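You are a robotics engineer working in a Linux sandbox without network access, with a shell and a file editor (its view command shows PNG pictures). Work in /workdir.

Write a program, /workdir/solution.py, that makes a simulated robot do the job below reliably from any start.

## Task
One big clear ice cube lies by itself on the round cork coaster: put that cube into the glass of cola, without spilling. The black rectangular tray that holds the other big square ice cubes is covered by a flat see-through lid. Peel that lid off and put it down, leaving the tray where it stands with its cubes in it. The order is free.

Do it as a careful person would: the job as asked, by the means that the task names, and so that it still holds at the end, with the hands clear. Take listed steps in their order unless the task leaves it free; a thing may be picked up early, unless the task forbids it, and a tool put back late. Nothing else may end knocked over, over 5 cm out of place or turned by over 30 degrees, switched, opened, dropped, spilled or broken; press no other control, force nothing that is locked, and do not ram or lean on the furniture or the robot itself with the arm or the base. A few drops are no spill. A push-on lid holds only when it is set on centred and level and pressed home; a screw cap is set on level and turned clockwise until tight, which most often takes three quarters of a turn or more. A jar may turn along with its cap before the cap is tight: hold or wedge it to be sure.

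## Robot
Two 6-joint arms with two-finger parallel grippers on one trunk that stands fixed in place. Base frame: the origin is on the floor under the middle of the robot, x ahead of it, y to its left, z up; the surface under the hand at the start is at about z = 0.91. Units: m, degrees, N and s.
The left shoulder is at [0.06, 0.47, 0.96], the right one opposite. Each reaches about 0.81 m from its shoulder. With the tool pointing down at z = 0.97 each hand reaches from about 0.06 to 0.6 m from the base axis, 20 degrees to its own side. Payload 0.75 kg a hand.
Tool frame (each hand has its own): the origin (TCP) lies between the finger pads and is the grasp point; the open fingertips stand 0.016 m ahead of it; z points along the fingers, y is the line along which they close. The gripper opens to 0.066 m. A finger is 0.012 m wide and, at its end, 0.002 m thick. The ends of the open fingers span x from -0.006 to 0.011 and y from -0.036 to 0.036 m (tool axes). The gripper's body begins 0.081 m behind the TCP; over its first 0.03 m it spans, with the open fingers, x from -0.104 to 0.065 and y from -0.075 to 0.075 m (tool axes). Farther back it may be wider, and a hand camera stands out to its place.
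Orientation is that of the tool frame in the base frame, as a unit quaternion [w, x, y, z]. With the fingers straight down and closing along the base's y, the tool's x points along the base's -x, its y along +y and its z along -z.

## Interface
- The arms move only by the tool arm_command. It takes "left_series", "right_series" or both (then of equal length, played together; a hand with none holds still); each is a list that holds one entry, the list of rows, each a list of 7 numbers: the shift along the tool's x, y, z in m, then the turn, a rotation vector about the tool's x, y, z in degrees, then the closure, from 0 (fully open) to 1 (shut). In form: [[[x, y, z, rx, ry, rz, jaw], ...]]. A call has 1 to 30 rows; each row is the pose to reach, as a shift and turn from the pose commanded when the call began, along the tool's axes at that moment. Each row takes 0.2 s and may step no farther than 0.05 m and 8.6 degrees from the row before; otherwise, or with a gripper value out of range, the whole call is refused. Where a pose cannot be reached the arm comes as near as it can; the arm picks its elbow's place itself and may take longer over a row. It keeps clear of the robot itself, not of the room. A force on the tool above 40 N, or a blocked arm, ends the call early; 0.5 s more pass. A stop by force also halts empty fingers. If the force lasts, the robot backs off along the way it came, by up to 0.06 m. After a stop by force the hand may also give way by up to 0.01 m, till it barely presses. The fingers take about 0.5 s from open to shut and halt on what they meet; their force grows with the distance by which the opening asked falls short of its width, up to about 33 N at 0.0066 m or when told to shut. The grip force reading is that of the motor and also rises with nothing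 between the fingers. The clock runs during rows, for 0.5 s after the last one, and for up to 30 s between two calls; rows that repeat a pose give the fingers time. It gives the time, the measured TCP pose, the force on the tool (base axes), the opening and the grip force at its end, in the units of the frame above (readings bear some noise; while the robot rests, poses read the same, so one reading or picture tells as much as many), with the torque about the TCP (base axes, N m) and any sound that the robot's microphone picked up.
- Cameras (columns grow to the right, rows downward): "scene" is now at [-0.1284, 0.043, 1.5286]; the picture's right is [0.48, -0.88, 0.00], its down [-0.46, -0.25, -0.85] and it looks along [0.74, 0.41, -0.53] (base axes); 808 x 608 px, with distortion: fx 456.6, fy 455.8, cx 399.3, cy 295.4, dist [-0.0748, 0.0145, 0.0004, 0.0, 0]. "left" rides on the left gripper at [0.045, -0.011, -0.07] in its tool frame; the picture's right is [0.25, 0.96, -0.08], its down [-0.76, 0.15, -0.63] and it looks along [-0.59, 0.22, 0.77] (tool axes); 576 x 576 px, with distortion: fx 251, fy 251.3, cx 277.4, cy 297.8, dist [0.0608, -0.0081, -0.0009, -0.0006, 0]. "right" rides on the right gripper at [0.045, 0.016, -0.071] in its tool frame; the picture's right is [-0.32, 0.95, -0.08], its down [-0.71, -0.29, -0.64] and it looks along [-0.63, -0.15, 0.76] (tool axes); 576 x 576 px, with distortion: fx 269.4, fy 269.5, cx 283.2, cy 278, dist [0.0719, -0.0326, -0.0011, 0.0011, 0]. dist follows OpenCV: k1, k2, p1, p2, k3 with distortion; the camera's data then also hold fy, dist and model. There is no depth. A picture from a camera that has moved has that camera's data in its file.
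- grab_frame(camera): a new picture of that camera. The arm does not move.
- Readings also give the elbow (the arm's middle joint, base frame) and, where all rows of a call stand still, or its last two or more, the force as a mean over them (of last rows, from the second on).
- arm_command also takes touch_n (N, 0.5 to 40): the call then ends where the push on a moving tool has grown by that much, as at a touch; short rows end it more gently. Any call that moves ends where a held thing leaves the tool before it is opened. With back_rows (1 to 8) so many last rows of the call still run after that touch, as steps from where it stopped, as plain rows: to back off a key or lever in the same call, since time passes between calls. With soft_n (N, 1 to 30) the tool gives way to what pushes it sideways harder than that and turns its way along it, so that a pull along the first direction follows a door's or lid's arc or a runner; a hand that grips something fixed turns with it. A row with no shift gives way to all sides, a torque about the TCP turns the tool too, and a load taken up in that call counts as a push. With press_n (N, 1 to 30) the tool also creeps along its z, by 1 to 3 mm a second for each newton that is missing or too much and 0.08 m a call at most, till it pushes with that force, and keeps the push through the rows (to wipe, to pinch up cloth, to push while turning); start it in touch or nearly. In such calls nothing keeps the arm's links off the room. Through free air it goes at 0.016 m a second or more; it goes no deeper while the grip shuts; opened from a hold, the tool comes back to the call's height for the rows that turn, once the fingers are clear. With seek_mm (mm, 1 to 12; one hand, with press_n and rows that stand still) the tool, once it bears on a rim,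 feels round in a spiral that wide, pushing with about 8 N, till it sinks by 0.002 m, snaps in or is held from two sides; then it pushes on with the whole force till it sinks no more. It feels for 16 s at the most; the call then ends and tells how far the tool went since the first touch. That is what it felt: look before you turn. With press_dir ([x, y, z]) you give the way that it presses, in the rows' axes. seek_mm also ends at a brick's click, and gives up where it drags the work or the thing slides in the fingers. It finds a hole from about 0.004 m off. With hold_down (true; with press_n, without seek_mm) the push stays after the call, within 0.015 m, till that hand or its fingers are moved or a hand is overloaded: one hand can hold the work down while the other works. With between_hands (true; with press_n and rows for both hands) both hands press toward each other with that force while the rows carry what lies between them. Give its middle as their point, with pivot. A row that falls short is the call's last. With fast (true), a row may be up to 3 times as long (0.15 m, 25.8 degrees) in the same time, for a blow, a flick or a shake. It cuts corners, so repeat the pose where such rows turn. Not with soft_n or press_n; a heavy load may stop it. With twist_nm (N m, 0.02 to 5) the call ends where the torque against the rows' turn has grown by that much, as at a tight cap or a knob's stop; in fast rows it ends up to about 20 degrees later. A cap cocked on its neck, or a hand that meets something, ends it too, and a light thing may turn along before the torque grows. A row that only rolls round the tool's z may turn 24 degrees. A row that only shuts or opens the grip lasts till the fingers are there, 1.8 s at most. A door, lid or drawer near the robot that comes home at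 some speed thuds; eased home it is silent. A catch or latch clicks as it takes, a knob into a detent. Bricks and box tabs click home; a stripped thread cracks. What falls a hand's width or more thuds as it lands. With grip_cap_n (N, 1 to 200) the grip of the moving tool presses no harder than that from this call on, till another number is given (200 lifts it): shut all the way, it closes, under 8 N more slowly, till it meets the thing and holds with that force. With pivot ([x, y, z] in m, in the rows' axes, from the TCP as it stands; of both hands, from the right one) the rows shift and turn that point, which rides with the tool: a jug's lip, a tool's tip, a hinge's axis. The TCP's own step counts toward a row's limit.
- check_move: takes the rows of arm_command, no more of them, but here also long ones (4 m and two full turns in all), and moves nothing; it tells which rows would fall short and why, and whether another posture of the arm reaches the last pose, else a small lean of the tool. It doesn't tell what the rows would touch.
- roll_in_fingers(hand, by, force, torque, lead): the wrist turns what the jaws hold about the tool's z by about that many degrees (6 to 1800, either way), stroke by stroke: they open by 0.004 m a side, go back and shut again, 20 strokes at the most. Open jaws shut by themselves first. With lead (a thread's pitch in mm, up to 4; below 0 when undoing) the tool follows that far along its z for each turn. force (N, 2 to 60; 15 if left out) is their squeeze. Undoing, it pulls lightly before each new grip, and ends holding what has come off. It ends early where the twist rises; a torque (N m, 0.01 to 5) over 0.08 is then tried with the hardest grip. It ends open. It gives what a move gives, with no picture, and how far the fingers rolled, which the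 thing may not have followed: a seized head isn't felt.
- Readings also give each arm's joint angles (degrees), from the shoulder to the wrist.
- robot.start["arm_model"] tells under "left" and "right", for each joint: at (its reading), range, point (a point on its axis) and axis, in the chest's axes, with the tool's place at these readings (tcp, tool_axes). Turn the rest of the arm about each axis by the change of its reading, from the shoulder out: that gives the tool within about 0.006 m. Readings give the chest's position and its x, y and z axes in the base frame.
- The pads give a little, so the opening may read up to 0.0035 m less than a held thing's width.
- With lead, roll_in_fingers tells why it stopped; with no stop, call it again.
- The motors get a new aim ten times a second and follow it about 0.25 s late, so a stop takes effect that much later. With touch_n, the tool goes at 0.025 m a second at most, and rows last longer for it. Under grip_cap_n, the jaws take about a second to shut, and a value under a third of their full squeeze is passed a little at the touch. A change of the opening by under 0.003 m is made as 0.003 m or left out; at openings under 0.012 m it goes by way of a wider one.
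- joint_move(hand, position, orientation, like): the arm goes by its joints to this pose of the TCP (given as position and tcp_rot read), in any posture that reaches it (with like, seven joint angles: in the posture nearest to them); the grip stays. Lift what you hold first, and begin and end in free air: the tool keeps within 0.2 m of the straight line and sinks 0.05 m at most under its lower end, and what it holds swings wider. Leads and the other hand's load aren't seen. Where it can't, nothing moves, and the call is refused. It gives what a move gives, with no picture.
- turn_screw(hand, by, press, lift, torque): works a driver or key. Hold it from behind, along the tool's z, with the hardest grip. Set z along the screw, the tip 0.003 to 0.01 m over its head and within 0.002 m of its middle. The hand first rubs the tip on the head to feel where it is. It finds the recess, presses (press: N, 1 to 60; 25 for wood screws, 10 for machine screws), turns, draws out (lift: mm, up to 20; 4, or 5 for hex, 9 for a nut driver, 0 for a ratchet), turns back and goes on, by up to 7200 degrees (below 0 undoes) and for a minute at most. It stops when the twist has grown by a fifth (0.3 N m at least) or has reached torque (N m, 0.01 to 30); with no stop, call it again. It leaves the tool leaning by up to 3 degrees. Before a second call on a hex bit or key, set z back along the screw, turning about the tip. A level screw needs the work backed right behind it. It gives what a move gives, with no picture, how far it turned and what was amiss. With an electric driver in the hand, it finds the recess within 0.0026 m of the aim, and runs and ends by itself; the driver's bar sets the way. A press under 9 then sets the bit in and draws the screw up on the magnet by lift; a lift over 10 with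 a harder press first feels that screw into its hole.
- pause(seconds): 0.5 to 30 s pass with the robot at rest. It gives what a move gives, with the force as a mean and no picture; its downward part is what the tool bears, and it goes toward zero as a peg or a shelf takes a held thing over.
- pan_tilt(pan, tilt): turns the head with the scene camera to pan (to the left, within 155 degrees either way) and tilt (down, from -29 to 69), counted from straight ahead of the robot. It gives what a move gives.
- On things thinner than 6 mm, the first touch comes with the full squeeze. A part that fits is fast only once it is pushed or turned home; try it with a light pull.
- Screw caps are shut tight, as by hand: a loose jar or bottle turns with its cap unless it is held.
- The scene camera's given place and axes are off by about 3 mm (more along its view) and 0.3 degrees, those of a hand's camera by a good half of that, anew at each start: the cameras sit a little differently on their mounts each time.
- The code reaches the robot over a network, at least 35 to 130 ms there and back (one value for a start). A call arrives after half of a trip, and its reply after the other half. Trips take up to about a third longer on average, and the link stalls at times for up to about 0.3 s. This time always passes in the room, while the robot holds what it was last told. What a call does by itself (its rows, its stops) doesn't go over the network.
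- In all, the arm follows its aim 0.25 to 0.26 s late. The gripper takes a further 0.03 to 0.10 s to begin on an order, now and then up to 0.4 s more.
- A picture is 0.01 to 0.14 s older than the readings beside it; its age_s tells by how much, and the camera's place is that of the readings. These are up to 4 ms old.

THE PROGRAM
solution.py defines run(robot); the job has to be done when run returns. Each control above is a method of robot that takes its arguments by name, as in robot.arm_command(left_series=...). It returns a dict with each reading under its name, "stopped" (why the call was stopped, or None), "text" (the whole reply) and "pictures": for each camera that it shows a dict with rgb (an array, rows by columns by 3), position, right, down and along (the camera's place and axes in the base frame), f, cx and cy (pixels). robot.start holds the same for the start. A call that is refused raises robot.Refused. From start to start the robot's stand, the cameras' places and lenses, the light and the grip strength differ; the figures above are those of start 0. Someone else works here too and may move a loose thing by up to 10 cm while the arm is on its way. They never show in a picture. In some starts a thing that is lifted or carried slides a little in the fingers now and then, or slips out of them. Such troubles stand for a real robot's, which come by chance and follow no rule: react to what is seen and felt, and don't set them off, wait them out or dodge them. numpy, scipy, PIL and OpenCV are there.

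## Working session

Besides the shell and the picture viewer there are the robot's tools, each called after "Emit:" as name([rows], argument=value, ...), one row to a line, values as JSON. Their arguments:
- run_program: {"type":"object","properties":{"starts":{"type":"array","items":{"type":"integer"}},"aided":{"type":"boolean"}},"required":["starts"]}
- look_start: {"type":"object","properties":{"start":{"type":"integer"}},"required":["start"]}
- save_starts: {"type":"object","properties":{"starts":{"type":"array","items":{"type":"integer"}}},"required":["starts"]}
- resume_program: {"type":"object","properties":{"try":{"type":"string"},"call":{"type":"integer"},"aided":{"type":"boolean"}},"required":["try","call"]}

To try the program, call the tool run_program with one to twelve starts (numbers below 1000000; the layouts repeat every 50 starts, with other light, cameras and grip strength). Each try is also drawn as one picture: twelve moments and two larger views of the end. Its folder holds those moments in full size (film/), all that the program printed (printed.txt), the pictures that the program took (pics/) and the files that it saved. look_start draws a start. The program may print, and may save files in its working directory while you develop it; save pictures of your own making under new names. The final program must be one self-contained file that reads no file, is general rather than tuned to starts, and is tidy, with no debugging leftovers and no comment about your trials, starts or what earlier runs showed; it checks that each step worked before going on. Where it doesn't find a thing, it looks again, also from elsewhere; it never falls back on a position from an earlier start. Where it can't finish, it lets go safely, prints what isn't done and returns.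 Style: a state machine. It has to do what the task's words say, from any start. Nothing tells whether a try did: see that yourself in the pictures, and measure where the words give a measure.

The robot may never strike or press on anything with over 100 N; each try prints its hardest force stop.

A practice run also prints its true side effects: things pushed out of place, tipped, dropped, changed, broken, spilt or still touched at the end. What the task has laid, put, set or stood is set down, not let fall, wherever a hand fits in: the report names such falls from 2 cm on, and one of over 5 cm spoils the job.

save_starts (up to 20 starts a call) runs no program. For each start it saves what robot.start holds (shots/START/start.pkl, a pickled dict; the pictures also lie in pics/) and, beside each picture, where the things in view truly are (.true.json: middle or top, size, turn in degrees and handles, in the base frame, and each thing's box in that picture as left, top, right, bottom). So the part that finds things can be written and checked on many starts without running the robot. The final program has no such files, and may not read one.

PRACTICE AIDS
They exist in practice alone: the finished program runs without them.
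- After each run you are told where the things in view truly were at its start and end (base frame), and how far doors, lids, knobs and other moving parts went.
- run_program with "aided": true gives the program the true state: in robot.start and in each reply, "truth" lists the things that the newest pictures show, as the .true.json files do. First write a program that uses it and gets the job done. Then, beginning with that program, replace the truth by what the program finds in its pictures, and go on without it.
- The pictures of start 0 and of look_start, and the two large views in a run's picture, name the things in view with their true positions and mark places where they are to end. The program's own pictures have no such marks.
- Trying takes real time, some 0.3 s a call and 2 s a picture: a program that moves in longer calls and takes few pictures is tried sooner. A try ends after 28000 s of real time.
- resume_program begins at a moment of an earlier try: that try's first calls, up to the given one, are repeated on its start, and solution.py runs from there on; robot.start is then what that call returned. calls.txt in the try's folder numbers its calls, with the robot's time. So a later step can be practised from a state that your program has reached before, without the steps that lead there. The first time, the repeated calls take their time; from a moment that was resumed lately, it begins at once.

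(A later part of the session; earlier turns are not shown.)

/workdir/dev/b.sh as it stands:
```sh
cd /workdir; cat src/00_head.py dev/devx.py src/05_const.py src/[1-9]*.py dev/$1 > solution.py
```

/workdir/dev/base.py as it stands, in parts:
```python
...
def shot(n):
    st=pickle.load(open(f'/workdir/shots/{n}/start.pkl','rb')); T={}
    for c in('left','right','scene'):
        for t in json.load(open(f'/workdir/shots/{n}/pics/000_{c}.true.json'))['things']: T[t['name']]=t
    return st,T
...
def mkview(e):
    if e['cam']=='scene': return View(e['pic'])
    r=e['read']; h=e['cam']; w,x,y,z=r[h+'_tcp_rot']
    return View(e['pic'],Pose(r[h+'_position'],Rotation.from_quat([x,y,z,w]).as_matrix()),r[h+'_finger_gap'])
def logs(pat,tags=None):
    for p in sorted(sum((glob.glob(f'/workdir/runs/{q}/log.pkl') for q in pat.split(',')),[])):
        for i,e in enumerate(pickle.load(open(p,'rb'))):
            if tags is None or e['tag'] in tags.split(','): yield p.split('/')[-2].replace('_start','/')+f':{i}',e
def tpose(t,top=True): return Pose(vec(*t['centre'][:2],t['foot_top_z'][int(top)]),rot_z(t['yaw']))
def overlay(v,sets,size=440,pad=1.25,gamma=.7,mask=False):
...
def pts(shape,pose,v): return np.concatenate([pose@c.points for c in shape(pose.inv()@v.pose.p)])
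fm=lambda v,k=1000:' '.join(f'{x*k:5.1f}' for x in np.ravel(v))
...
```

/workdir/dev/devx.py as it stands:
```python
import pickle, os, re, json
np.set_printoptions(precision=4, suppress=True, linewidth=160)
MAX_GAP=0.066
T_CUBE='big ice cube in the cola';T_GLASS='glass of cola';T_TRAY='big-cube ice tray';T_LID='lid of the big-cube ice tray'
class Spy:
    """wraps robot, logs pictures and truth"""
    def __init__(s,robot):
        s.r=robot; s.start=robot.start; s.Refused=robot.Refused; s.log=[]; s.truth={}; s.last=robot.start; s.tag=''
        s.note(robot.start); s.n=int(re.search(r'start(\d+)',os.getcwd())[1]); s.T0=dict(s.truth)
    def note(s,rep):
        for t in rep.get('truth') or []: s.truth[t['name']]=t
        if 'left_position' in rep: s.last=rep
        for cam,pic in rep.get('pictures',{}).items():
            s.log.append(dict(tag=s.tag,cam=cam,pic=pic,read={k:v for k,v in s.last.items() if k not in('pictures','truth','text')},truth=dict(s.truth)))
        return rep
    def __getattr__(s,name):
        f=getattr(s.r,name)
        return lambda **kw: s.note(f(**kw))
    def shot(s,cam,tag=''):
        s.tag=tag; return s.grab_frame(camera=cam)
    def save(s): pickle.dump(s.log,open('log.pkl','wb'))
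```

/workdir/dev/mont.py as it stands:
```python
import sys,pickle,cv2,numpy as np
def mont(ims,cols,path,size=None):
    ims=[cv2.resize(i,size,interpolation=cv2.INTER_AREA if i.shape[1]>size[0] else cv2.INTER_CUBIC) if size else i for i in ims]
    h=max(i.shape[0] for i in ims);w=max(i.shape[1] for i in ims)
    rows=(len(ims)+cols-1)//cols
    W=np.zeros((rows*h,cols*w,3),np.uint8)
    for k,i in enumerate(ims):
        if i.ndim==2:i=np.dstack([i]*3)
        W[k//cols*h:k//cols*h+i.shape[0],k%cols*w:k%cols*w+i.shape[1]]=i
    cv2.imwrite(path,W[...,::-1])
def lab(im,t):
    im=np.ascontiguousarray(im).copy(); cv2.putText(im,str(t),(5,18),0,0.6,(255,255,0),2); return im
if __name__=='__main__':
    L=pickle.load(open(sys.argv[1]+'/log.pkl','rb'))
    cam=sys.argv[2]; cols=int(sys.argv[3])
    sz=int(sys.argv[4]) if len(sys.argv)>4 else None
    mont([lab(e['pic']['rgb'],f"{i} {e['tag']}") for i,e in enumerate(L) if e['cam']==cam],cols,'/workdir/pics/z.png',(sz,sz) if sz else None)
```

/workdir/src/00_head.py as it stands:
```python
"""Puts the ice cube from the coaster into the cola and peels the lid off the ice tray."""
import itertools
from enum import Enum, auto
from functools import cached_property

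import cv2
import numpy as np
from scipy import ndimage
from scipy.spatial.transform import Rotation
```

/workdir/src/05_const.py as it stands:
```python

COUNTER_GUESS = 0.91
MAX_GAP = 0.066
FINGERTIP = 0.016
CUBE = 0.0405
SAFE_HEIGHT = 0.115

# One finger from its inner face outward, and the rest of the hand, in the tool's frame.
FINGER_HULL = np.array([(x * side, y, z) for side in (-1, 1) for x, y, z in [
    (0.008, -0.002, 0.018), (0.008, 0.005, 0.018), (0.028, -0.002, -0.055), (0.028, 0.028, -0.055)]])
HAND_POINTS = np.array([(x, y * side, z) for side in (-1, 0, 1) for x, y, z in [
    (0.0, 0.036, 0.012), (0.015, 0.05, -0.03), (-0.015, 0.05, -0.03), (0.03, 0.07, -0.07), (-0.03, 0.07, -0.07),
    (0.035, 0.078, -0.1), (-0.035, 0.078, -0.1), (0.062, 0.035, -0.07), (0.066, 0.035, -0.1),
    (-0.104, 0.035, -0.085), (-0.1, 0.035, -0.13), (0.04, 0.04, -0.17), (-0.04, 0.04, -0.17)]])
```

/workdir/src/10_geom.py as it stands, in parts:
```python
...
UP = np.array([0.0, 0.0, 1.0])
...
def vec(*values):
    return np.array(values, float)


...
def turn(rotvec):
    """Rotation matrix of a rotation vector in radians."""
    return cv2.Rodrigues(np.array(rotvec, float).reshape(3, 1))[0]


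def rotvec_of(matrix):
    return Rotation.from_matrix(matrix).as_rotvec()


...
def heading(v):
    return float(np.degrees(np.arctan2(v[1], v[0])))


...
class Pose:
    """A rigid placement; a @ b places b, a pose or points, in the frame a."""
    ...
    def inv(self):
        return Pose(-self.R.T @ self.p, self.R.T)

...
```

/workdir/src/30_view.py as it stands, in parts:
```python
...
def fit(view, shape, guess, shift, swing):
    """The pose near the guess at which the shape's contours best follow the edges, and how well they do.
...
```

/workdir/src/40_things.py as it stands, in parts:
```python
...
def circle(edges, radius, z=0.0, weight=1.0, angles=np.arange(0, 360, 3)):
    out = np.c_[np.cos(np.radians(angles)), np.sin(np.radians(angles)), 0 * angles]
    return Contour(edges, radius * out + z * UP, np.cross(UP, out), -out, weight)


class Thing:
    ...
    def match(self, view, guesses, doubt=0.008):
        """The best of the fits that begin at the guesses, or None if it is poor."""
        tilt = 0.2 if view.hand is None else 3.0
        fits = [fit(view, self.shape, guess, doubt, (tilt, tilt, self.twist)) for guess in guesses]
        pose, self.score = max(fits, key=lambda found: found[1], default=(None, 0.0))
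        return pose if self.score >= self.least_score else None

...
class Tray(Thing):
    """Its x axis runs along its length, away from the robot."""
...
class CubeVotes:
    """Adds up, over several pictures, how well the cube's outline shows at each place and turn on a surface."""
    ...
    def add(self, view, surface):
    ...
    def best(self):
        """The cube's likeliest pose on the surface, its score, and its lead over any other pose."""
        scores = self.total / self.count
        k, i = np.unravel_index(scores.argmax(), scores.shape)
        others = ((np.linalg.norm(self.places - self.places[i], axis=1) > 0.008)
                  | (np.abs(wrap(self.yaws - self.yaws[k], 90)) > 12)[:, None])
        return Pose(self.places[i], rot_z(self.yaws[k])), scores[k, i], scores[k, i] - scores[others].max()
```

```bash
cd /workdir && cat runs/030_start251/say.txt; cat > dev/t30.py <<'E'
exec(open('/workdir/dev/base.py').read())
ims=[]
for n,e in logs(sys.argv[1],sys.argv[2]):
    v=mkview(e); ims.append(lab(overlay(v,[(tpose(e['truth'][T_GLASS])@circle('',.0435,-.01).points,None)],300,1.1),f"{n} {e['read']['time']}"))
mont(ims,4,Z)
E
python3 dev/t30.py 030* a
```

```text
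35.8 start g40.7 7.9N cube-rim 2 4 -17 y6.0 t5 glass [0.446, 0.54, 0.951] -75.0
36.9 open g45.1 0.1N cube-rim 0 1 -44 y-15.0 t18 glass [0.446, 0.54, 0.951] -75.0
36.9  g45.1 0.1N cube-rim -1 0 -43 y-18.0 t12 glass [0.446, 0.54, 0.951] -75.0
36.9  g45.1 0.1N cube-rim -1 0 -42 y-20.0 t5 glass [0.446, 0.54, 0.951] -75.0
36.9  g45.1 0.1N cube-rim -1 0 -43 y-21.0 t2 glass [0.446, 0.54, 0.951] -75.0
36.9  g45.1 0.1N cube-rim 0 1 -44 y-22.0 t8 glass [0.446, 0.54, 0.951] -75.0
36.9  g45.1 0.1N cube-rim 0 1 -44 y-22.0 t11 glass [0.446, 0.54, 0.951] -75.0
36.9  g45.1 0.1N cube-rim -1 0 -43 y-23.0 t13 glass [0.446, 0.54, 0.951] -75.0
38.4  g45.1 0.0N cube-rim 1 2 -43 y-29.0 t5 glass [0.446, 0.54, 0.951] -75.0
39.6  g45.1 0.0N cube-rim 4 0 -43 y-31.0 t2 glass [0.446, 0.54, 0.951] -75.0
40.7  g45.3 0.0N cube-rim 4 0 -42 y-48.0 t13 glass [0.445, 0.54, 0.951] -75.0
41.8  g45.3 0.1N cube-rim -1 6 -44 y-63.0 t11 glass [0.445, 0.54, 0.951] -75.0
43.0  g45.3 0.0N cube-rim 4 -3 -46 y-121.0 t21 glass [0.445, 0.54, 0.951] -75.0
```

View /workdir/pics/z.png

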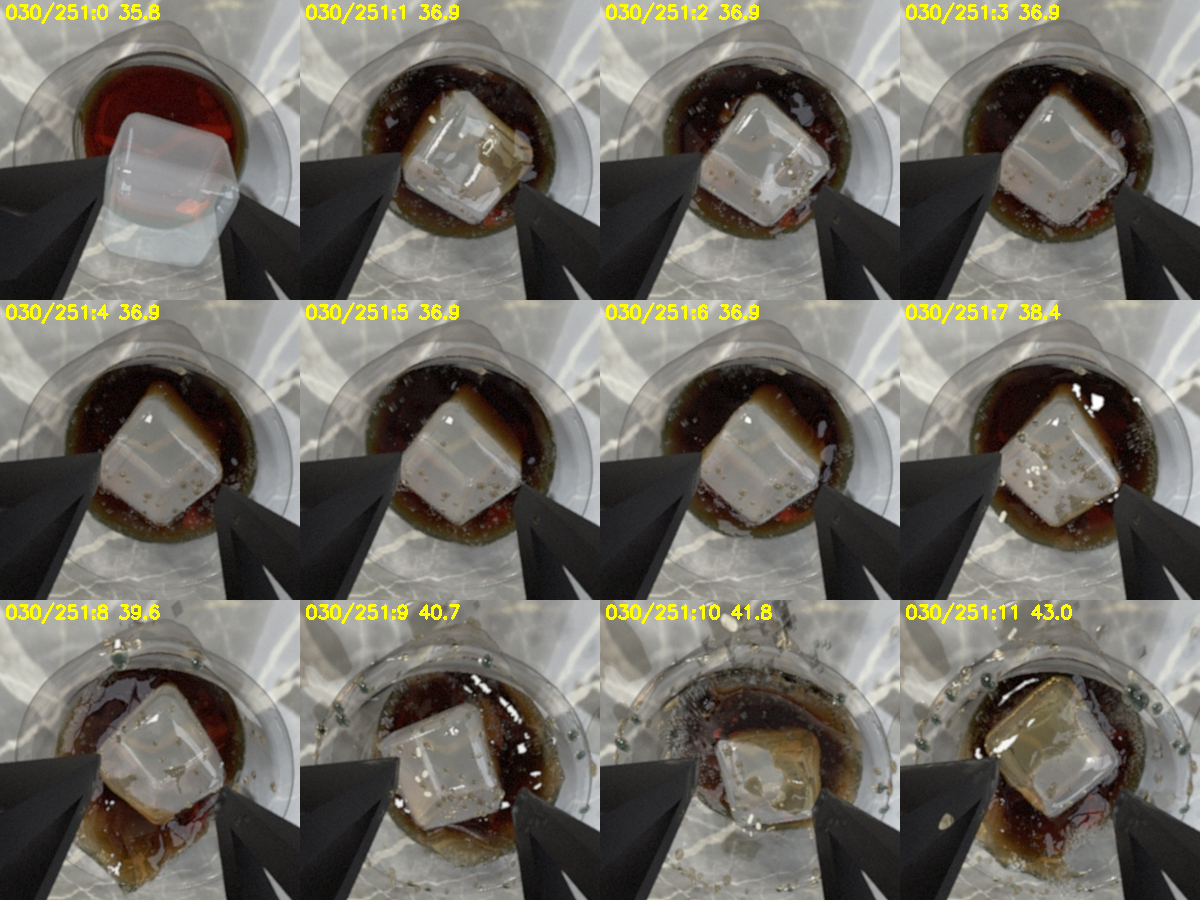

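```bash
cd /workdir && cat > dev/r1.py <<'E'
def run(robot):
    r=Spy(robot); f=lambda v:' '.join(f'{x:.0f}' for x in np.ravel(v))
    def say(t):
        c=r.truth[T_CUBE]; g=r.truth[T_GLASS]
        print(f"{r.last['time']:.1f} {t} g{r.last['left_finger_gap']*1000:.1f} {r.last['left_gripper_force']}N cube-rim {f((vec(*c['centre'])-g['centre']-UP*.046)*1000)} y{c['yaw']} t{c['tilt']} glass {g['centre']} {g['yaw']}",file=open('say.txt','a'))
    def grip(gap,n=1,**k): r.arm_command(left_series=[[[0,0,0,0,0,0,1-gap/.066]]*n],**k)
    r.shot('left','a'); say('start')
    for cap in (5,4,3,2,1.5,1,1,1):
        grip(.036,grip_cap_n=cap); say(f'cap {cap}')
        if r.last['left_finger_gap']<.039: break
    for i in range(4):
        r.pause(seconds=.5); say('')
    grip(.044); say('open')
    for i in range(10):
        r.pause(seconds=.5); say('')
    r.save()
E
sh dev/b.sh r1.py
```

```text
(no output)
```

Emit:
resume_program(try="029_start251", call=19, aided=true)

```text
start 251: the program ran to its end; ended at 59 s after 24 calls; force stops 0; side effects: spilled 27 ml or g; something was spilt; the hand isn't clear of drink ice; picture: runs/031_start251/film.png
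truly, at the start (base frame, m): big ice cube in the cola middle [0.433, 0.095, 0.931], turned -89.0 degrees; glass of cola middle [0.446, 0.54, 0.951], turned -75.0 degrees; big-cube ice tray middle [0.53, 0.319, 0.931], turned 6.0 degrees; lid of the big-cube ice tray middle [0.53, 0.319, 0.955], turned 6.0 degrees; kitchen scale tare button middle [0.66, -0.557, 0.924], slid to -0.0 (shut 0.0, open 0.002); coaster middle [0.433, 0.095, 0.908], turned -89.0 degrees
truly, at the end (base frame, m): big ice cube in the cola middle [0.448, 0.535, 0.95], turned 79.0 degrees; glass of cola middle [0.445, 0.541, 0.951], turned -75.0 degrees; big-cube ice tray middle [0.53, 0.319, 0.931], turned 6.0 degrees; left unit drawer middle [0.465, 0.637, 0.775], slid to 0.0 (shut 0.0, open 0.475); lid of the big-cube ice tray middle [0.53, 0.319, 0.955], turned 6.0 degrees; kitchen scale tare button middle [0.66, -0.557, 0.924], slid to -0.0 (shut 0.0, open 0.002)
truly, parts that move: kitchen scale tare button slides from 0 (shut) to 2 (open) mm: -0 at the start, -0 to -0 on the way, -0 at the end; left unit drawer slides from 0 (shut) to 475 (open) mm: 0 at the start, 0 to 0 on the way, 0 at the end
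```

```bash
cd /workdir && cat runs/031_start251/say.txt
```

```text
35.8 start g40.7 7.9N cube-rim 2 4 -17 y6.0 t5 glass [0.446, 0.54, 0.951] -75.0
37.2 cap 5 g40.7 5.7N cube-rim 3 3 -17 y6.0 t5 glass [0.446, 0.54, 0.951] -75.0
38.0 cap 4 g40.7 6.4N cube-rim 3 3 -17 y6.0 t5 glass [0.446, 0.54, 0.951] -75.0
39.2 cap 3 g40.7 3.6N cube-rim 2 3 -18 y6.0 t7 glass [0.446, 0.54, 0.951] -75.0
40.0 cap 2 g40.7 3.5N cube-rim 2 3 -18 y6.0 t7 glass [0.446, 0.54, 0.951] -75.0
40.8 cap 1.5 g40.7 3.3N cube-rim 2 3 -18 y6.0 t7 glass [0.446, 0.54, 0.951] -75.0
41.6 cap 1 g40.7 2.8N cube-rim 2 3 -18 y6.0 t7 glass [0.446, 0.54, 0.951] -75.0
42.3 cap 1 g40.7 3.4N cube-rim 2 3 -18 y6.0 t7 glass [0.446, 0.54, 0.951] -75.0
43.1 cap 1 g40.7 3.4N cube-rim 2 3 -18 y6.0 t7 glass [0.446, 0.54, 0.951] -75.0
44.2  g40.7 2.9N cube-rim 2 3 -18 y6.0 t7 glass [0.446, 0.54, 0.951] -75.0
45.2  g40.7 3.8N cube-rim 2 3 -18 y6.0 t7 glass [0.446, 0.54, 0.951] -75.0
46.3  g40.7 3.8N cube-rim 2 3 -18 y6.0 t7 glass [0.446, 0.54, 0.951] -75.0
47.4  g40.7 3.6N cube-rim 2 3 -18 y6.0 t7 glass [0.446, 0.54, 0.951] -75.0
48.6 open g43.6 0.0N cube-rim -2 0 -43 y-160.0 t103 glass [0.445, 0.54, 0.951] -75.0
49.7  g43.6 0.0N cube-rim -1 2 -44 y-132.0 t95 glass [0.445, 0.54, 0.951] -75.0
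50.8  g43.6 0.1N cube-rim 5 4 -43 y-72.0 t92 glass [0.445, 0.54, 0.951] -75.0
51.9  g43.8 0.2N cube-rim -1 -7 -44 y-153.0 t98 glass [0.445, 0.541, 0.951] -75.0
52.9  g43.8 0.1N cube-rim 1 -4 -44 y74.0 t75 glass [0.445, 0.541, 0.951] -75.0
54.0  g43.8 0.0N cube-rim -3 -3 -45 y124.0 t87 glass [0.445, 0.541, 0.951] -75.0
55.0  g43.8 0.1N cube-rim -2 -7 -44 y-126.0 t88 glass [0.445, 0.541, 0.951] -75.0
56.1  g43.8 0.1N cube-rim -6 1 -48 y86.0 t98 glass [0.445, 0.541, 0.951] -75.0
57.2  g43.8 0.0N cube-rim -2 4 -46 y-144.0 t81 glass [0.445, 0.541, 0.951] -75.0
58.2  g43.8 0.1N cube-rim 0 4 -49 y58.0 t99 glass [0.445, 0.541, 0.951] -75.0
59.3  g43.8 0.1N cube-rim 3 -2 -48 y72.0 t95 glass [0.445, 0.541, 0.951] -75.0
```

```bash
cd /workdir && cat > dev/r1.py <<'E'
def run(robot):
    r=Spy(robot); f=lambda v:' '.join(f'{x:.0f}' for x in np.ravel(v))
    k=int(re.search(r'(\d+)_start',os.getcwd())[1])-32
    def say(t):
        c=r.truth[T_CUBE]; g=r.truth[T_GLASS]
        print(f"{t} {f((vec(*c['centre'])-g['centre']-UP*.046)*1000)} y{c['yaw']:.0f} t{c['tilt']} |",file=open('say.txt','a'),end='')
    def grip(gap,n=1,**k): r.arm_command(left_series=[[[0,0,0,0,0,0,1-gap/.066]]*n],**k)
    def go(*d,n=8): r.arm_command(left_series=[[[float(x*(i+1)/n) for x in d]+[1] for i in range(n)]])
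    go(*[(-.007,0,-.002,0,0,0),(0,0,-.002,0,0,30),(0,0,-.017,0,0,0),(.002,-.004,.006,0,0,0)][k]); say('start')
    grip(.045); say('open')
    for i in range(7):
        r.pause(seconds=.5); say('')
E
sh dev/b.sh r1.py
```

```text
(no output)
```

Emit:
resume_program(try="029_start251", call=19, aided=true)

```text
start 251: the program ran to its end; ended at 46 s after 9 calls; force stops 0; side effects: spilled 19 ml or g; cola glass is still touched; something was spilt; picture: runs/032_start251/film.png
truly, at the start (base frame, m): big ice cube in the cola middle [0.433, 0.095, 0.931], turned -89.0 degrees; glass of cola middle [0.446, 0.54, 0.951], turned -75.0 degrees; big-cube ice tray middle [0.53, 0.319, 0.931], turned 6.0 degrees; lid of the big-cube ice tray middle [0.53, 0.319, 0.955], turned 6.0 degrees; kitchen scale tare button middle [0.66, -0.557, 0.924], slid to -0.0 (shut 0.0, open 0.002); coaster middle [0.433, 0.095, 0.908], turned -89.0 degrees
truly, at the end (base frame, m): big ice cube in the cola middle [0.443, 0.537, 0.951], turned 133.0 degrees; glass of cola middle [0.446, 0.542, 0.951], turned -76.0 degrees; big-cube ice tray middle [0.53, 0.319, 0.931], turned 6.0 degrees; left unit drawer middle [0.465, 0.637, 0.775], slid to 0.0 (shut 0.0, open 0.475); lid of the big-cube ice tray middle [0.53, 0.319, 0.955], turned 6.0 degrees; kitchen scale tare button middle [0.66, -0.557, 0.924], slid to -0.0 (shut 0.0, open 0.002)
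truly, parts that move: kitchen scale tare button slides from 0 (shut) to 2 (open) mm: -0 at the start, -0 to -0 on the way, -0 at the end; left unit drawer slides from 0 (shut) to 475 (open) mm: 0 at the start, 0 to 0 on the way, 0 at the end
```

Emit:
resume_program(try="029_start251", call=19, aided=true)

```text
start 251: the program ran to its end; ended at 46 s after 9 calls; force stops 0; side effects: spilled 17 ml or g; cola glass is still touched; something was spilt; picture: runs/033_start251/film.png
truly, at the start (base frame, m): big ice cube in the cola middle [0.433, 0.095, 0.931], turned -89.0 degrees; glass of cola middle [0.446, 0.54, 0.951], turned -75.0 degrees; big-cube ice tray middle [0.53, 0.319, 0.931], turned 6.0 degrees; lid of the big-cube ice tray middle [0.53, 0.319, 0.955], turned 6.0 degrees; kitchen scale tare button middle [0.66, -0.557, 0.924], slid to -0.0 (shut 0.0, open 0.002); coaster middle [0.433, 0.095, 0.908], turned -89.0 degrees
truly, at the end (base frame, m): big ice cube in the cola middle [0.442, 0.544, 0.95], turned 84.0 degrees; glass of cola middle [0.445, 0.542, 0.951], turned -77.0 degrees; big-cube ice tray middle [0.53, 0.319, 0.931], turned 6.0 degrees; left unit drawer middle [0.465, 0.637, 0.775], slid to 0.0 (shut 0.0, open 0.475); lid of the big-cube ice tray middle [0.53, 0.319, 0.955], turned 6.0 degrees; kitchen scale tare button middle [0.66, -0.557, 0.924], slid to -0.0 (shut 0.0, open 0.002)
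truly, parts that move: kitchen scale tare button slides from 0 (shut) to 2 (open) mm: -0 at the start, -0 to -0 on the way, -0 at the end; left unit drawer slides from 0 (shut) to 475 (open) mm: 0 at the start, 0 to 0 on the way, 0 at the end
```

Emit:
resume_program(try="029_start251", call=19, aided=true)

```text
start 251: the program ran to its end; ended at 46 s after 9 calls; force stops 0; side effects: the hand isn't clear of drink ice; picture: runs/034_start251/film.png
truly, at the start (base frame, m): big ice cube in the cola middle [0.433, 0.095, 0.931], turned -89.0 degrees; glass of cola middle [0.446, 0.54, 0.951], turned -75.0 degrees; big-cube ice tray middle [0.53, 0.319, 0.931], turned 6.0 degrees; lid of the big-cube ice tray middle [0.53, 0.319, 0.955], turned 6.0 degrees; kitchen scale tare button middle [0.66, -0.557, 0.924], slid to -0.0 (shut 0.0, open 0.002); coaster middle [0.433, 0.095, 0.908], turned -89.0 degrees
truly, at the end (base frame, m): big ice cube in the cola middle [0.449, 0.54, 0.956], turned -155.0 degrees; glass of cola middle [0.446, 0.54, 0.951], turned -75.0 degrees; big-cube ice tray middle [0.53, 0.319, 0.931], turned 6.0 degrees; lid of the big-cube ice tray middle [0.53, 0.319, 0.955], turned 6.0 degrees; left unit drawer middle [0.465, 0.637, 0.775], slid to 0.0 (shut 0.0, open 0.475); kitchen scale tare button middle [0.66, -0.557, 0.924], slid to -0.0 (shut 0.0, open 0.002)
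truly, parts that move: kitchen scale tare button slides from 0 (shut) to 2 (open) mm: -0 at the start, -0 to -0 on the way, -0 at the end; left unit drawer slides from 0 (shut) to 475 (open) mm: 0 at the start, 0 to 0 on the way, 0 at the end
```

Emit:
resume_program(try="029_start251", call=19, aided=true)

```text
start 251: the program ran to its end; ended at 46 s after 9 calls; force stops 0; side effects: cola glass is still touched; picture: runs/035_start251/film.png
truly, at the start (base frame, m): big ice cube in the cola middle [0.433, 0.095, 0.931], turned -89.0 degrees; glass of cola middle [0.446, 0.54, 0.951], turned -75.0 degrees; big-cube ice tray middle [0.53, 0.319, 0.931], turned 6.0 degrees; lid of the big-cube ice tray middle [0.53, 0.319, 0.955], turned 6.0 degrees; kitchen scale tare button middle [0.66, -0.557, 0.924], slid to -0.0 (shut 0.0, open 0.002); coaster middle [0.433, 0.095, 0.908], turned -89.0 degrees
truly, at the end (base frame, m): big ice cube in the cola middle [0.445, 0.537, 0.956], turned 6.0 degrees; glass of cola middle [0.446, 0.54, 0.951], turned -75.0 degrees; big-cube ice tray middle [0.53, 0.319, 0.931], turned 6.0 degrees; left unit drawer middle [0.465, 0.637, 0.775], slid to 0.0 (shut 0.0, open 0.475); lid of the big-cube ice tray middle [0.53, 0.319, 0.955], turned 6.0 degrees; kitchen scale tare button middle [0.66, -0.557, 0.924], slid to -0.0 (shut 0.0, open 0.002)
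truly, parts that move: kitchen scale tare button slides from 0 (shut) to 2 (open) mm: -0 at the start, -0 to -0 on the way, -0 at the end; left unit drawer slides from 0 (shut) to 475 (open) mm: 0 at the start, 0 to 0 on the way, 0 at the end
```

```bash
cd /workdir && for n in 32 33 34 35; do cat runs/0${n}_start251/say.txt; echo; done
```

```text
start 6 3 -18 y6 t5 |open 2 -2 -45 y-6 t35 | 1 -1 -43 y-13 t3 | -2 1 -44 y-13 t5 | -3 -2 -42 y-8 t7 | -1 -2 -45 y1 t3 | -2 3 -45 y51 t5 | 4 2 -45 y93 t4 | 0 -6 -46 y131 t7 |
start 2 1 -18 y-24 t4 |open -1 0 -45 y-31 t19 | 0 0 -43 y-37 t8 | -2 -3 -42 y-37 t2 | 1 -3 -43 y-32 t1 | 0 -5 -42 y-20 t6 | -3 -4 -45 y4 t2 | 2 1 -46 y44 t7 | -5 1 -47 y83 t6 |
start 1 3 -8 y6 t6 |open -4 -1 -40 y23 t56 | 2 0 -42 y37 t87 | 3 0 -42 y-156 t94 | 3 0 -41 y-155 t95 | 3 0 -41 y-155 t95 | 3 0 -41 y-155 t95 | 3 0 -41 y-155 t95 | 3 0 -41 y-155 t95 |
start 1 0 -24 y6 t5 |open 0 0 -43 y10 t20 | -1 -2 -42 y6 t7 | -1 -3 -41 y6 t7 | -1 -3 -41 y6 t7 | -1 -3 -41 y6 t7 | -1 -3 -41 y6 t7 | -1 -3 -41 y6 t7 | -1 -3 -41 y6 t7 |
```

```bash
cd /workdir && cat > dev/t28.py <<'E'
exec(open('/workdir/dev/base.py').read())
ims=[]; cam=sys.argv[2]
for run in sorted(glob.glob('/workdir/runs/'+sys.argv[1])):
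    run=run.split('/')[-1]; A=list(logs(run)); tray=Tray()
    L=[(n,e) for n,e in A if e['cam']==cam and e['tag']=='peel_lid']
    if not L: continue
    n,e=[(n,e) for n,e in A if e['cam']==cam and e['tag'] in('find_tray','catch_lid')][-1]
    v=mkview(e); G=tpose(e['truth'][T_TRAY]); rest=tray.match(v,[G],.012); rest=P=tray.match(v,[rest],.004); o=[f'{tray.score:.2f}']
    for k,(n,e) in enumerate(L):
        v=mkview(e); t=e['truth'][T_TRAY]
        if cam=='left' and k<3: continue
        P,s=fit(v,getattr(tray,sys.argv[4]),P,.004,1.5); D=rest.inv()@P
        o.append(f"{s*100:.0f}:{np.degrees(rotvec_of(D.R))[1]:.1f}/{(t['foot_top_z'][1]-G.p[2])*1000/2.8:.0f}")
        if k in eval(sys.argv[3]): ims.append(lab(overlay(v,[(pts(tray.grid,P,v),(0,255,0))],330,1.5,mask=True),f'{n} {s:.2f}'))
    print(run[-3:],*o)
mont(ims,4,Z)
E
python3 dev/t28.py "029*" left 6,12 grid & python3 dev/t28.py "029*" right 6,12 shape > /tmp/o2; wait; echo; cat /tmp/o2; echo; python3 dev/t28.py "029*" right 6,14 grid
```

```text
251 0.57 43:-0.3/0 45:-0.2/0 42:1.6/0 45:-1.7/0 52:2.5/0 53:0.2/0 53:0.2/0 51:0.1/0 51:-1.1/1 49:-1.9/3 48:-4.4/5 54:-7.7/6 55:-3.4/5 51:-4.6/7 54:-5.8/6 51:-6.1/5 47:-4.9/7 49:-5.1/6 50:-4.6/5 42:-6.0/7 44:-5.5/6 42:-4.5/5 22:-2.9/0 15:-3.0/0
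252 0.64 32:2.0/0 37:1.9/0 40:2.4/0 49:0.0/0 47:3.8/0 60:1.1/0 63:1.5/0 61:1.8/0 60:1.9/0 62:1.5/0 63:-0.3/3 62:-2.5/5 62:-3.7/6 66:-4.0/4 69:-4.5/5 74:0.1/0 60:0.3/0 42:1.6/0
254 0.57 41:-1.2/0 52:-1.5/0 50:-1.7/0 49:-2.1/0 54:-1.4/0 60:1.0/0 67:1.6/0 66:1.7/0 67:1.3/1 61:0.1/2 55:-1.7/4 55:-2.8/5 59:-5.6/8 61:-5.6/6 53:-5.1/5 51:-2.7/7 53:-3.0/6 52:-2.8/5 35:0.3/0 22:-0.4/0 0:-0.4/0
256 0.60 37:3.8/0 39:3.5/0 37:4.0/1 37:4.5/2 45:5.5/5 46:6.9/10 47:6.5/9 50:5.4/8 56:4.5/0 55:4.0/0 53:3.0/0 55:2.0/0 56:0.9/1 56:-0.6/4 58:-2.8/5 65:-5.2/6 69:-5.4/5 64:-8.1/7 61:-3.4/6 66:-2.8/5 53:0.3/0 45:0.6/0 29:0.7/0
266 0.67 44:0.8/0 48:-0.9/0 47:-1.4/0 42:-2.4/0 56:1.7/0 66:1.5/0 63:1.9/0 62:2.0/0 62:1.4/1 61:1.1/1 59:-0.3/3 62:-3.2/5 72:-5.6/8 75:-4.9/6 75:-3.9/5 64:0.7/0 72:2.2/0 62:2.5/0 53:2.1/0
274 0.59 36:0.6/0 37:-1.2/0 42:-0.4/0 45:0.1/0 45:5.1/0 56:-0.4/0 60:-0.8/0 58:0.1/0 56:-0.3/1 57:-1.3/2 58:-3.0/4 58:-3.2/4 54:-4.4/5 56:-6.7/7 53:-5.9/6 53:-1.5/4 47:1.2/0 36:1.6/0 22:2.3/0

251 0.60 56:0.3/0 56:0.4/0 56:0.4/0 59:0.5/0 59:0.6/0 59:0.6/0 58:0.7/0 60:0.7/0 60:0.7/0 61:0.2/0 59:-0.6/1 54:-2.1/3 50:-4.1/5 47:-5.8/6 50:-4.8/5 51:-6.0/7 51:-5.4/6 50:-4.6/5 50:-5.9/7 50:-5.5/6 52:-4.8/5 51:-6.2/7 50:-5.6/6 52:-4.9/5 64:-0.3/0 64:0.1/0
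252 0.65 62:0.1/0 62:0.0/0 62:0.1/0 61:0.4/0 62:0.7/0 63:1.1/0 64:1.3/0 64:1.4/0 64:1.4/0 64:1.3/0 66:1.3/0 65:1.0/0 56:-0.4/3 51:-2.0/5 48:-3.2/6 54:-2.6/4 53:-3.0/5 67:0.5/0 68:0.8/0 68:0.9/0
254 0.61 58:0.0/0 60:0.0/0 60:0.2/0 63:0.3/0 64:0.3/0 64:0.3/0 61:0.3/0 62:0.4/0 63:0.3/0 63:0.3/0 64:-0.0/1 60:-0.8/2 51:-2.2/4 51:-2.8/5 47:-4.8/8 49:-3.9/6 53:-2.8/5 49:-4.0/7 50:-3.2/6 51:-2.8/5 65:1.5/0 65:1.9/0 62:2.2/0
256 0.58 60:0.2/0 59:0.1/0 62:0.1/0 63:0.4/0 63:0.9/1 64:2.1/2 45:1.8/5 39:2.0/10 38:1.9/9 39:1.8/8 60:0.6/0 60:0.7/0 63:0.9/0 64:1.3/0 61:0.7/1 50:-0.9/4 47:-2.1/5 45:-3.4/6 47:-2.4/5 44:-3.3/7 48:-3.0/6 49:-2.3/5 64:1.8/0 65:1.8/0 65:1.8/0
266 0.80 77:-0.0/0 76:-0.0/0 77:0.0/0 76:-0.3/0 75:-0.3/0 75:-0.1/0 76:0.2/0 78:0.2/0 76:0.2/0 76:0.1/0 75:-0.2/1 74:-0.5/1 71:-1.7/3 69:-3.3/5 67:-6.1/8 67:-5.7/6 68:-4.8/5 73:-0.6/0 75:-0.1/0 75:-0.0/0 76:0.4/0
274 0.65 66:0.3/0 65:0.2/0 64:0.0/0 64:0.3/0 65:0.4/0 65:0.5/0 64:0.6/0 62:0.7/0 65:0.6/0 64:0.5/0 61:-0.3/1 57:-1.5/2 50:-3.3/4 52:-3.4/4 51:-4.5/5 52:-5.9/7 50:-5.5/6 53:-4.4/4 65:-0.9/0 66:-0.5/0 65:-0.2/0

251 0.60 22:-0.6/0 30:-0.9/0 32:-0.8/0 39:-0.8/0 37:-0.5/0 39:-0.2/0 43:0.1/0 45:0.3/0 45:0.2/0 44:-0.1/0 45:-0.8/1 44:-2.3/3 42:-3.7/5 45:-5.0/6 49:-4.7/5 49:-6.0/7 47:-5.3/6 48:-4.4/5 49:-5.6/7 51:-5.2/6 50:-4.6/5 51:-5.8/7 52:-5.4/6 51:-4.7/5 47:-0.4/0 48:-0.1/0
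252 0.65 27:-0.2/0 30:-0.5/0 31:-0.4/0 33:-0.4/0 32:-0.3/0 30:-0.2/0 29:0.0/0 31:0.2/0 35:0.1/0 35:0.2/0 34:0.2/0 35:-0.1/0 34:-1.6/3 32:-2.7/5 30:-3.9/6 33:-3.0/4 32:-3.3/5 38:0.0/0 39:0.2/0 39:0.2/0
254 0.61 21:0.4/0 26:0.3/0 28:0.5/0 39:0.3/0 41:0.7/0 42:0.7/0 40:0.8/0 43:0.9/0 44:1.1/0 44:1.2/0 44:0.8/1 43:-0.3/2 41:-2.2/4 40:-2.8/5 41:-4.7/8 45:-4.0/6 49:-3.2/5 46:-4.7/7 49:-3.8/6 49:-3.4/5 47:0.5/0 47:0.9/0 48:1.1/0
256 0.58 31:0.2/0 33:0.1/0 38:0.4/0 40:0.7/0 40:1.2/1 41:2.5/2 34:4.9/5 30:8.8/10 35:8.8/9 39:8.0/8 41:2.9/0 43:2.4/0 45:2.4/0 47:2.8/0 46:1.7/1 45:-0.0/4 44:-1.3/5 48:-2.9/6 51:-2.3/5 50:-3.5/7 52:-3.6/6 51:-3.0/5 49:1.2/0 50:1.7/0 50:1.9/0
266 0.80 21:-0.7/0 21:-1.0/0 21:-1.4/0 22:-1.3/0 27:-1.7/0 28:-1.9/0 28:-1.8/0 29:-1.7/0 28:-1.8/0 28:-2.1/0 28:-2.6/1 29:-3.0/1 29:-4.0/3 29:-5.4/5 30:-7.4/8 32:-7.3/6 32:-7.0/5 24:-2.5/0 27:-1.5/0 28:-1.4/0 29:-1.3/0
274 0.65 37:-0.4/0 38:-0.7/0 37:-0.9/0 35:-0.8/0 37:-0.7/0 39:-0.3/0 41:-0.2/0 37:0.0/0 44:0.2/0 43:0.6/0 44:0.1/1 44:-0.4/2 41:-1.7/4 42:-1.6/4 40:-2.5/5 47:-4.2/7 50:-4.0/6 54:-3.0/4 50:0.4/0 51:0.9/0 52:1.1/0
```

View /workdir/pics/z.png

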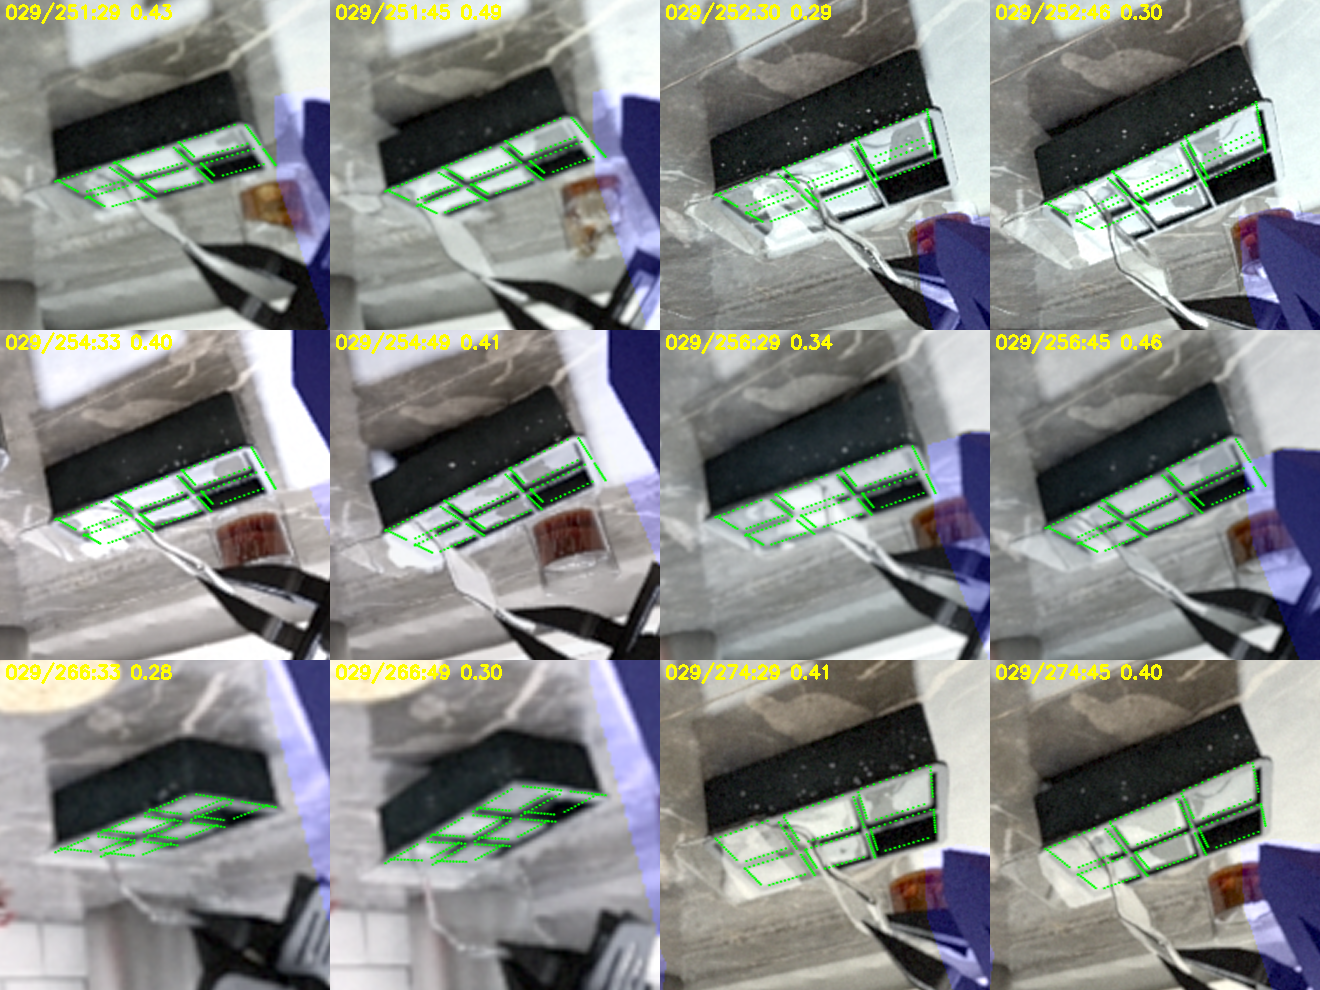

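```bash
cd /workdir && for d in runs/028* runs/029*; do echo -n "${d: -3} "; grep -E "take_cube|find_glass|release" $d/say.txt | grep -E "g4[01]\.|!!!" | sed -E 's/.*g(4[0-9.]+) el[0-9]+ cube in tool (.*) lean ([0-9]+) .*/\2 L\3 |/' | tr '\n' ' '; echo; done; for d in runs/029*; do echo "${d: -3} "; grep -E "lay_lid" $d/say.txt | tail -4 | sed -E 's/\| tray[^|]*\|/|/' | cut -c18-; done; grep -h -E "votes" runs/029*/say.txt | cut -c5-
```

```text
250 -2 -2 9 y2 t1 L3 | -2 -2 9 y2 t1 L3 | -1 -0 10 y2 t4 L0 | -1 -0 10 y2 t4 L0 | -1 -1 10 y2 t4 L0 | 
253 -0 5 7 y1 t0 L34 | 0 5 6 y0 t1 L34 | 0 2 18 y-1 t24 L21 | -0 2 19 y-1 t25 L20 | -0 2 18 y-1 t25 L20 | 1 2 18 y-0 t17 L20 | 
265 -6 3 13 y0 t0 L50 | -8 3 13 y1 t0 L50 | -5 0 17 y-1 t50 L5 | -5 1 18 y-1 t50 L5 | -4 1 18 y-1 t53 L5 | 
251 -3 -2 11 y-5 t0 L3 | -2 -2 12 y-6 t0 L4 | -1 -1 13 y-6 t4 L1 | -1 -1 13 y-6 t5 L0 | -1 -1 14 y-6 t5 L0 | -1 0 14 y-5 t5 L0 | 
252 -1 -1 16 y1 t0 L55 | -3 -1 14 y-0 t0 L55 | -5 -0 15 y0 t48 L5 | -5 -0 15 y1 t53 L0 | -3 -1 10 y1 t25 L0 | 
254 3 -2 9 y2 t0 L5 | 3 -2 9 y2 t0 L4 | 1 1 10 y2 t4 L0 | 1 0 10 y2 t4 L0 | 2 1 11 y2 t4 L0 | 
256 1 -1 12 y-2 t0 L14 | 1 -2 12 y-2 t0 L15 | 0 1 15 y-4 t6 L10 | -0 -0 15 y-3 t6 L10 | -0 1 15 y-2 t6 L10 | 
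262 2 1 7 y0 t1 L15 | 2 1 8 y0 t1 L16 | 1 -0 6 y1 t10 L5 | 1 -0 6 y0 t10 L5 | 1 -0 6 y0 t10 L5 | 
266 1 -0 10 y0 t0 L4 | 1 -1 10 y-0 t0 L4 | 2 7 13 y1 t2 L1 | -1 10 14 y0 t4 L0 | -0 9 13 y1 t3 L0 | -1 9 13 y1 t4 L0 | 
269 6 -1 21 y-2 t0 L53 | 6 -1 21 y-2 t0 L53 | 6 2 26 y3 t54 L10 | 6 2 30 y4 t57 L5 | 7 2 30 y3 t56 L5 | 
274 -0 -3 9 y-2 t0 L54 | -0 -4 9 y-2 t0 L54 | -2 -1 11 y-1 t53 L0 | -2 -0 10 y-1 t53 L0 | -2 -1 13 y-1 t56 L0 | 
251 
 g2.2 el121 tip -68 2 27 | lid -9 14 26 y-1 t5 [-0 52]
 g2.2 el121 tip -72 2 19 | lid -12 13 22 y-1 t5 [-0 44]
 g24.2 el119 tip -72 1 19 | lid -2 12 19 y-0 t3 [-0 38]
 g24.2 el107 tip -99 0 51 | lid -1 10 3 y1 t0 [-0 6]
252 
 g2.6 el98 tip -67 2 25 | lid -10 10 17 y2 t3 [-8 42]
 g2.6 el98 tip -72 1 18 | lid -13 9 13 y2 t0 [-8 34]
 g23.8 el95 tip -72 1 18 | lid -4 10 13 y2 t4 [-8 34]
 g23.8 el80 tip -101 0 50 | lid -5 7 -5 y2 t0 [-8 -3]
254 
 g1.3 el125 tip -68 2 27 | lid -19 9 31 y2 t5 [7 56]
 g1.3 el125 tip -73 3 20 | lid -23 10 28 y3 t0 [7 49]
 g24.4 el123 tip -73 2 18 | lid -15 10 26 y3 t3 [7 46]
 g24.2 el111 tip -100 0 51 | lid -12 9 9 y3 t0 [7 12]
256 
 g2.3 el109 tip -67 1 26 | lid -7 9 18 y1 t4 [-7 44]
 g2.3 el109 tip -72 0 18 | lid -11 8 15 y0 t0 [-7 36]
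 g23.8 el107 tip -72 1 18 | lid -2 9 14 y0 t4 [-7 35]
 g23.4 el91 tip -101 1 47 | lid 1 8 -4 y1 t0 [-7 -1]
262 
266 
 g2.0 el126 tip -68 0 26 | lid -13 15 29 y2 t4 [7 51]
 g2.0 el126 tip -72 1 20 | lid -16 15 25 y2 t4 [7 44]
 g24.1 el123 tip -72 -0 20 | lid -7 13 24 y2 t2 [7 41]
 g23.8 el111 tip -99 1 51 | lid -5 14 9 y1 t0 [7 12]
269 
274 
 g2.2 el89 tip -66 1 27 | lid -6 1 27 y-0 t3 [8 46]
 g2.2 el89 tip -70 2 22 | lid -10 2 25 y1 t3 [8 42]
 g24.3 el86 tip -73 1 16 | lid -2 2 21 y-0 t0 [8 35]
 g24.3 el70 tip -100 -0 51 | lid -1 1 10 y-0 t0 [8 13]
 find_cube    votes 0 0 20 y5 0.60 lead 0.32 true y1
 find_cube    votes 0 0 20 y5 0.56 lead 0.29 true y1
 take_cube    votes 0 0 20 y5 0.57 lead 0.34 true y1
 find_cube    votes 0 0 20 y80 0.18 lead 0.00 true y84
 find_cube    votes 2 -1 20 y75 0.21 lead 0.01 true y84
 find_cube    votes 2 -1 20 y80 0.21 lead 0.10 true y84
 take_cube    votes 2 -1 20 y80 0.22 lead 0.12 true y84
 find_cube    votes 0 0 20 y85 0.47 lead 0.17 true y0
 find_cube    votes 0 0 20 y85 0.44 lead 0.15 true y0
 take_cube    votes 0 0 20 y0 0.44 lead 0.24 true y0
 find_cube    votes 0 0 20 y65 0.40 lead 0.14 true y64
 find_cube    votes 0 0 20 y65 0.42 lead 0.21 true y64
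 take_cube    votes 0 0 20 y65 0.48 lead 0.28 true y64
 find_cube    votes 0 0 20 y20 0.35 lead 0.19 true y21
 find_cube    votes 0 0 20 y20 0.41 lead 0.24 true y21
 take_cube    votes 0 0 20 y20 0.40 lead 0.24 true y21
 find_cube    votes 0 0 20 y55 0.49 lead 0.22 true y57
 find_cube    votes 0 0 20 y55 0.48 lead 0.25 true y57
 take_cube    votes 0 0 20 y55 0.48 lead 0.28 true y57
 find_cube    votes 0 0 20 y0 0.26 lead 0.11 true y2
 find_cube    votes 0 0 20 y0 0.28 lead 0.11 true y2
 take_cube    votes 0 0 20 y0 0.30 lead 0.14 true y2
 find_cube    votes 0 -1 20 y75 0.29 lead 0.10 true y72
 find_cube    votes 0 0 20 y75 0.28 lead 0.09 true y72
 take_cube    votes 2 -1 20 y75 0.28 lead 0.12 true y72
```

```bash
cd /workdir && cat > dev/t31.py <<'E'
exec(open('/workdir/dev/base.py').read())
ims=[]; PAD=Pose([0,-CUBE/2,.02],turn([-np.pi/2,0,0]))
for n,e in list(logs(sys.argv[1],'find_glass,lift,over')):
    v=mkview(e); cv=CubeVotes(.02,float(sys.argv[2])); t=time.time(); cv.add(v,v.hand@PAD); P,s,l=cv.best(); C=PAD@P
    c=e['truth'][T_CUBE]
    print(n,fm(C.p),f"{heading(P.R[:,0]):.0f} {s:.2f} {l:.2f} true",fm(v.hand.inv()@c['centre']),c['tilt'],f'{time.time()-t:.1f}s')
    ims.append(lab(overlay(v,[(pts(cube_shape,v.hand@C,v),(0,255,0))],240,1.5),n))
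mont(ims[:24],6,Z)
E
python3 dev/t31.py "028*,029*" .0015
```

```text
028/253:7   1.0   0.0  13.0 50 0.18 0.01 true  -0.0   1.5  18.7 25 0.1s
028/253:8  -9.5   0.0  28.0 50 0.17 0.01 true  -0.1   1.9  18.2 25 0.1s
028/265:7  -8.0   0.0  37.0 65 0.21 0.01 true  -5.1   0.5  17.1 50 0.1s
028/265:8 -17.0   0.0  29.5 50 0.21 0.02 true  -4.7   0.8  17.6 50 0.1s
029/251:7  17.5   0.0  28.0 55 0.30 0.05 true  -0.8  -0.8  13.5 5 0.1s
029/251:8  17.5   0.0  28.0 55 0.31 0.01 true  -1.0  -0.8  14.5 5 0.1s
029/252:8 -11.0   0.0  35.5 70 0.22 0.01 true  -5.1  -0.5  14.7 48 0.1s
029/252:9  13.0   0.0  16.0 0 0.23 0.00 true  -5.0  -0.3  15.0 53 0.1s
029/254:11  16.0   0.0  29.5 65 0.21 0.02 true   1.2   1.1  10.1 4 0.1s
029/254:12  17.5   0.0  19.0 25 0.25 0.01 true   1.1   0.4  10.5 4 0.1s
029/256:7  13.0   0.0  28.0 60 0.26 0.03 true   0.1   0.7  14.7 6 0.1s
029/256:8  14.5   0.0  28.0 65 0.23 0.02 true  -0.4  -0.1  15.2 6 0.1s
029/262:7 -12.5   0.0  35.5 55 0.23 0.00 true   0.5  -0.2   5.7 10 0.1s
029/262:8  19.0   0.0  14.5 60 0.25 0.03 true   1.1  -0.3   5.9 10 0.1s
029/266:7   2.5   0.0  14.5 0 0.20 0.02 true  -0.7  10.0  13.5 4 0.1s
029/266:8   4.0   0.0   8.5 60 0.20 0.01 true  -0.4   9.5  13.4 3 0.1s
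029/269:7   2.5   0.0  25.0 55 0.29 0.01 true   6.3   2.2  25.8 54 0.1s
029/269:8   5.5   0.0  34.0 75 0.24 0.00 true   6.1   2.4  30.3 57 0.1s
029/274:7  -6.5   0.0  23.5 55 0.20 0.01 true  -2.1  -1.2  10.6 53 0.1s
029/274:8  19.0   0.0  22.0 55 0.26 0.03 true  -1.7  -0.4  10.4 53 0.1s
```

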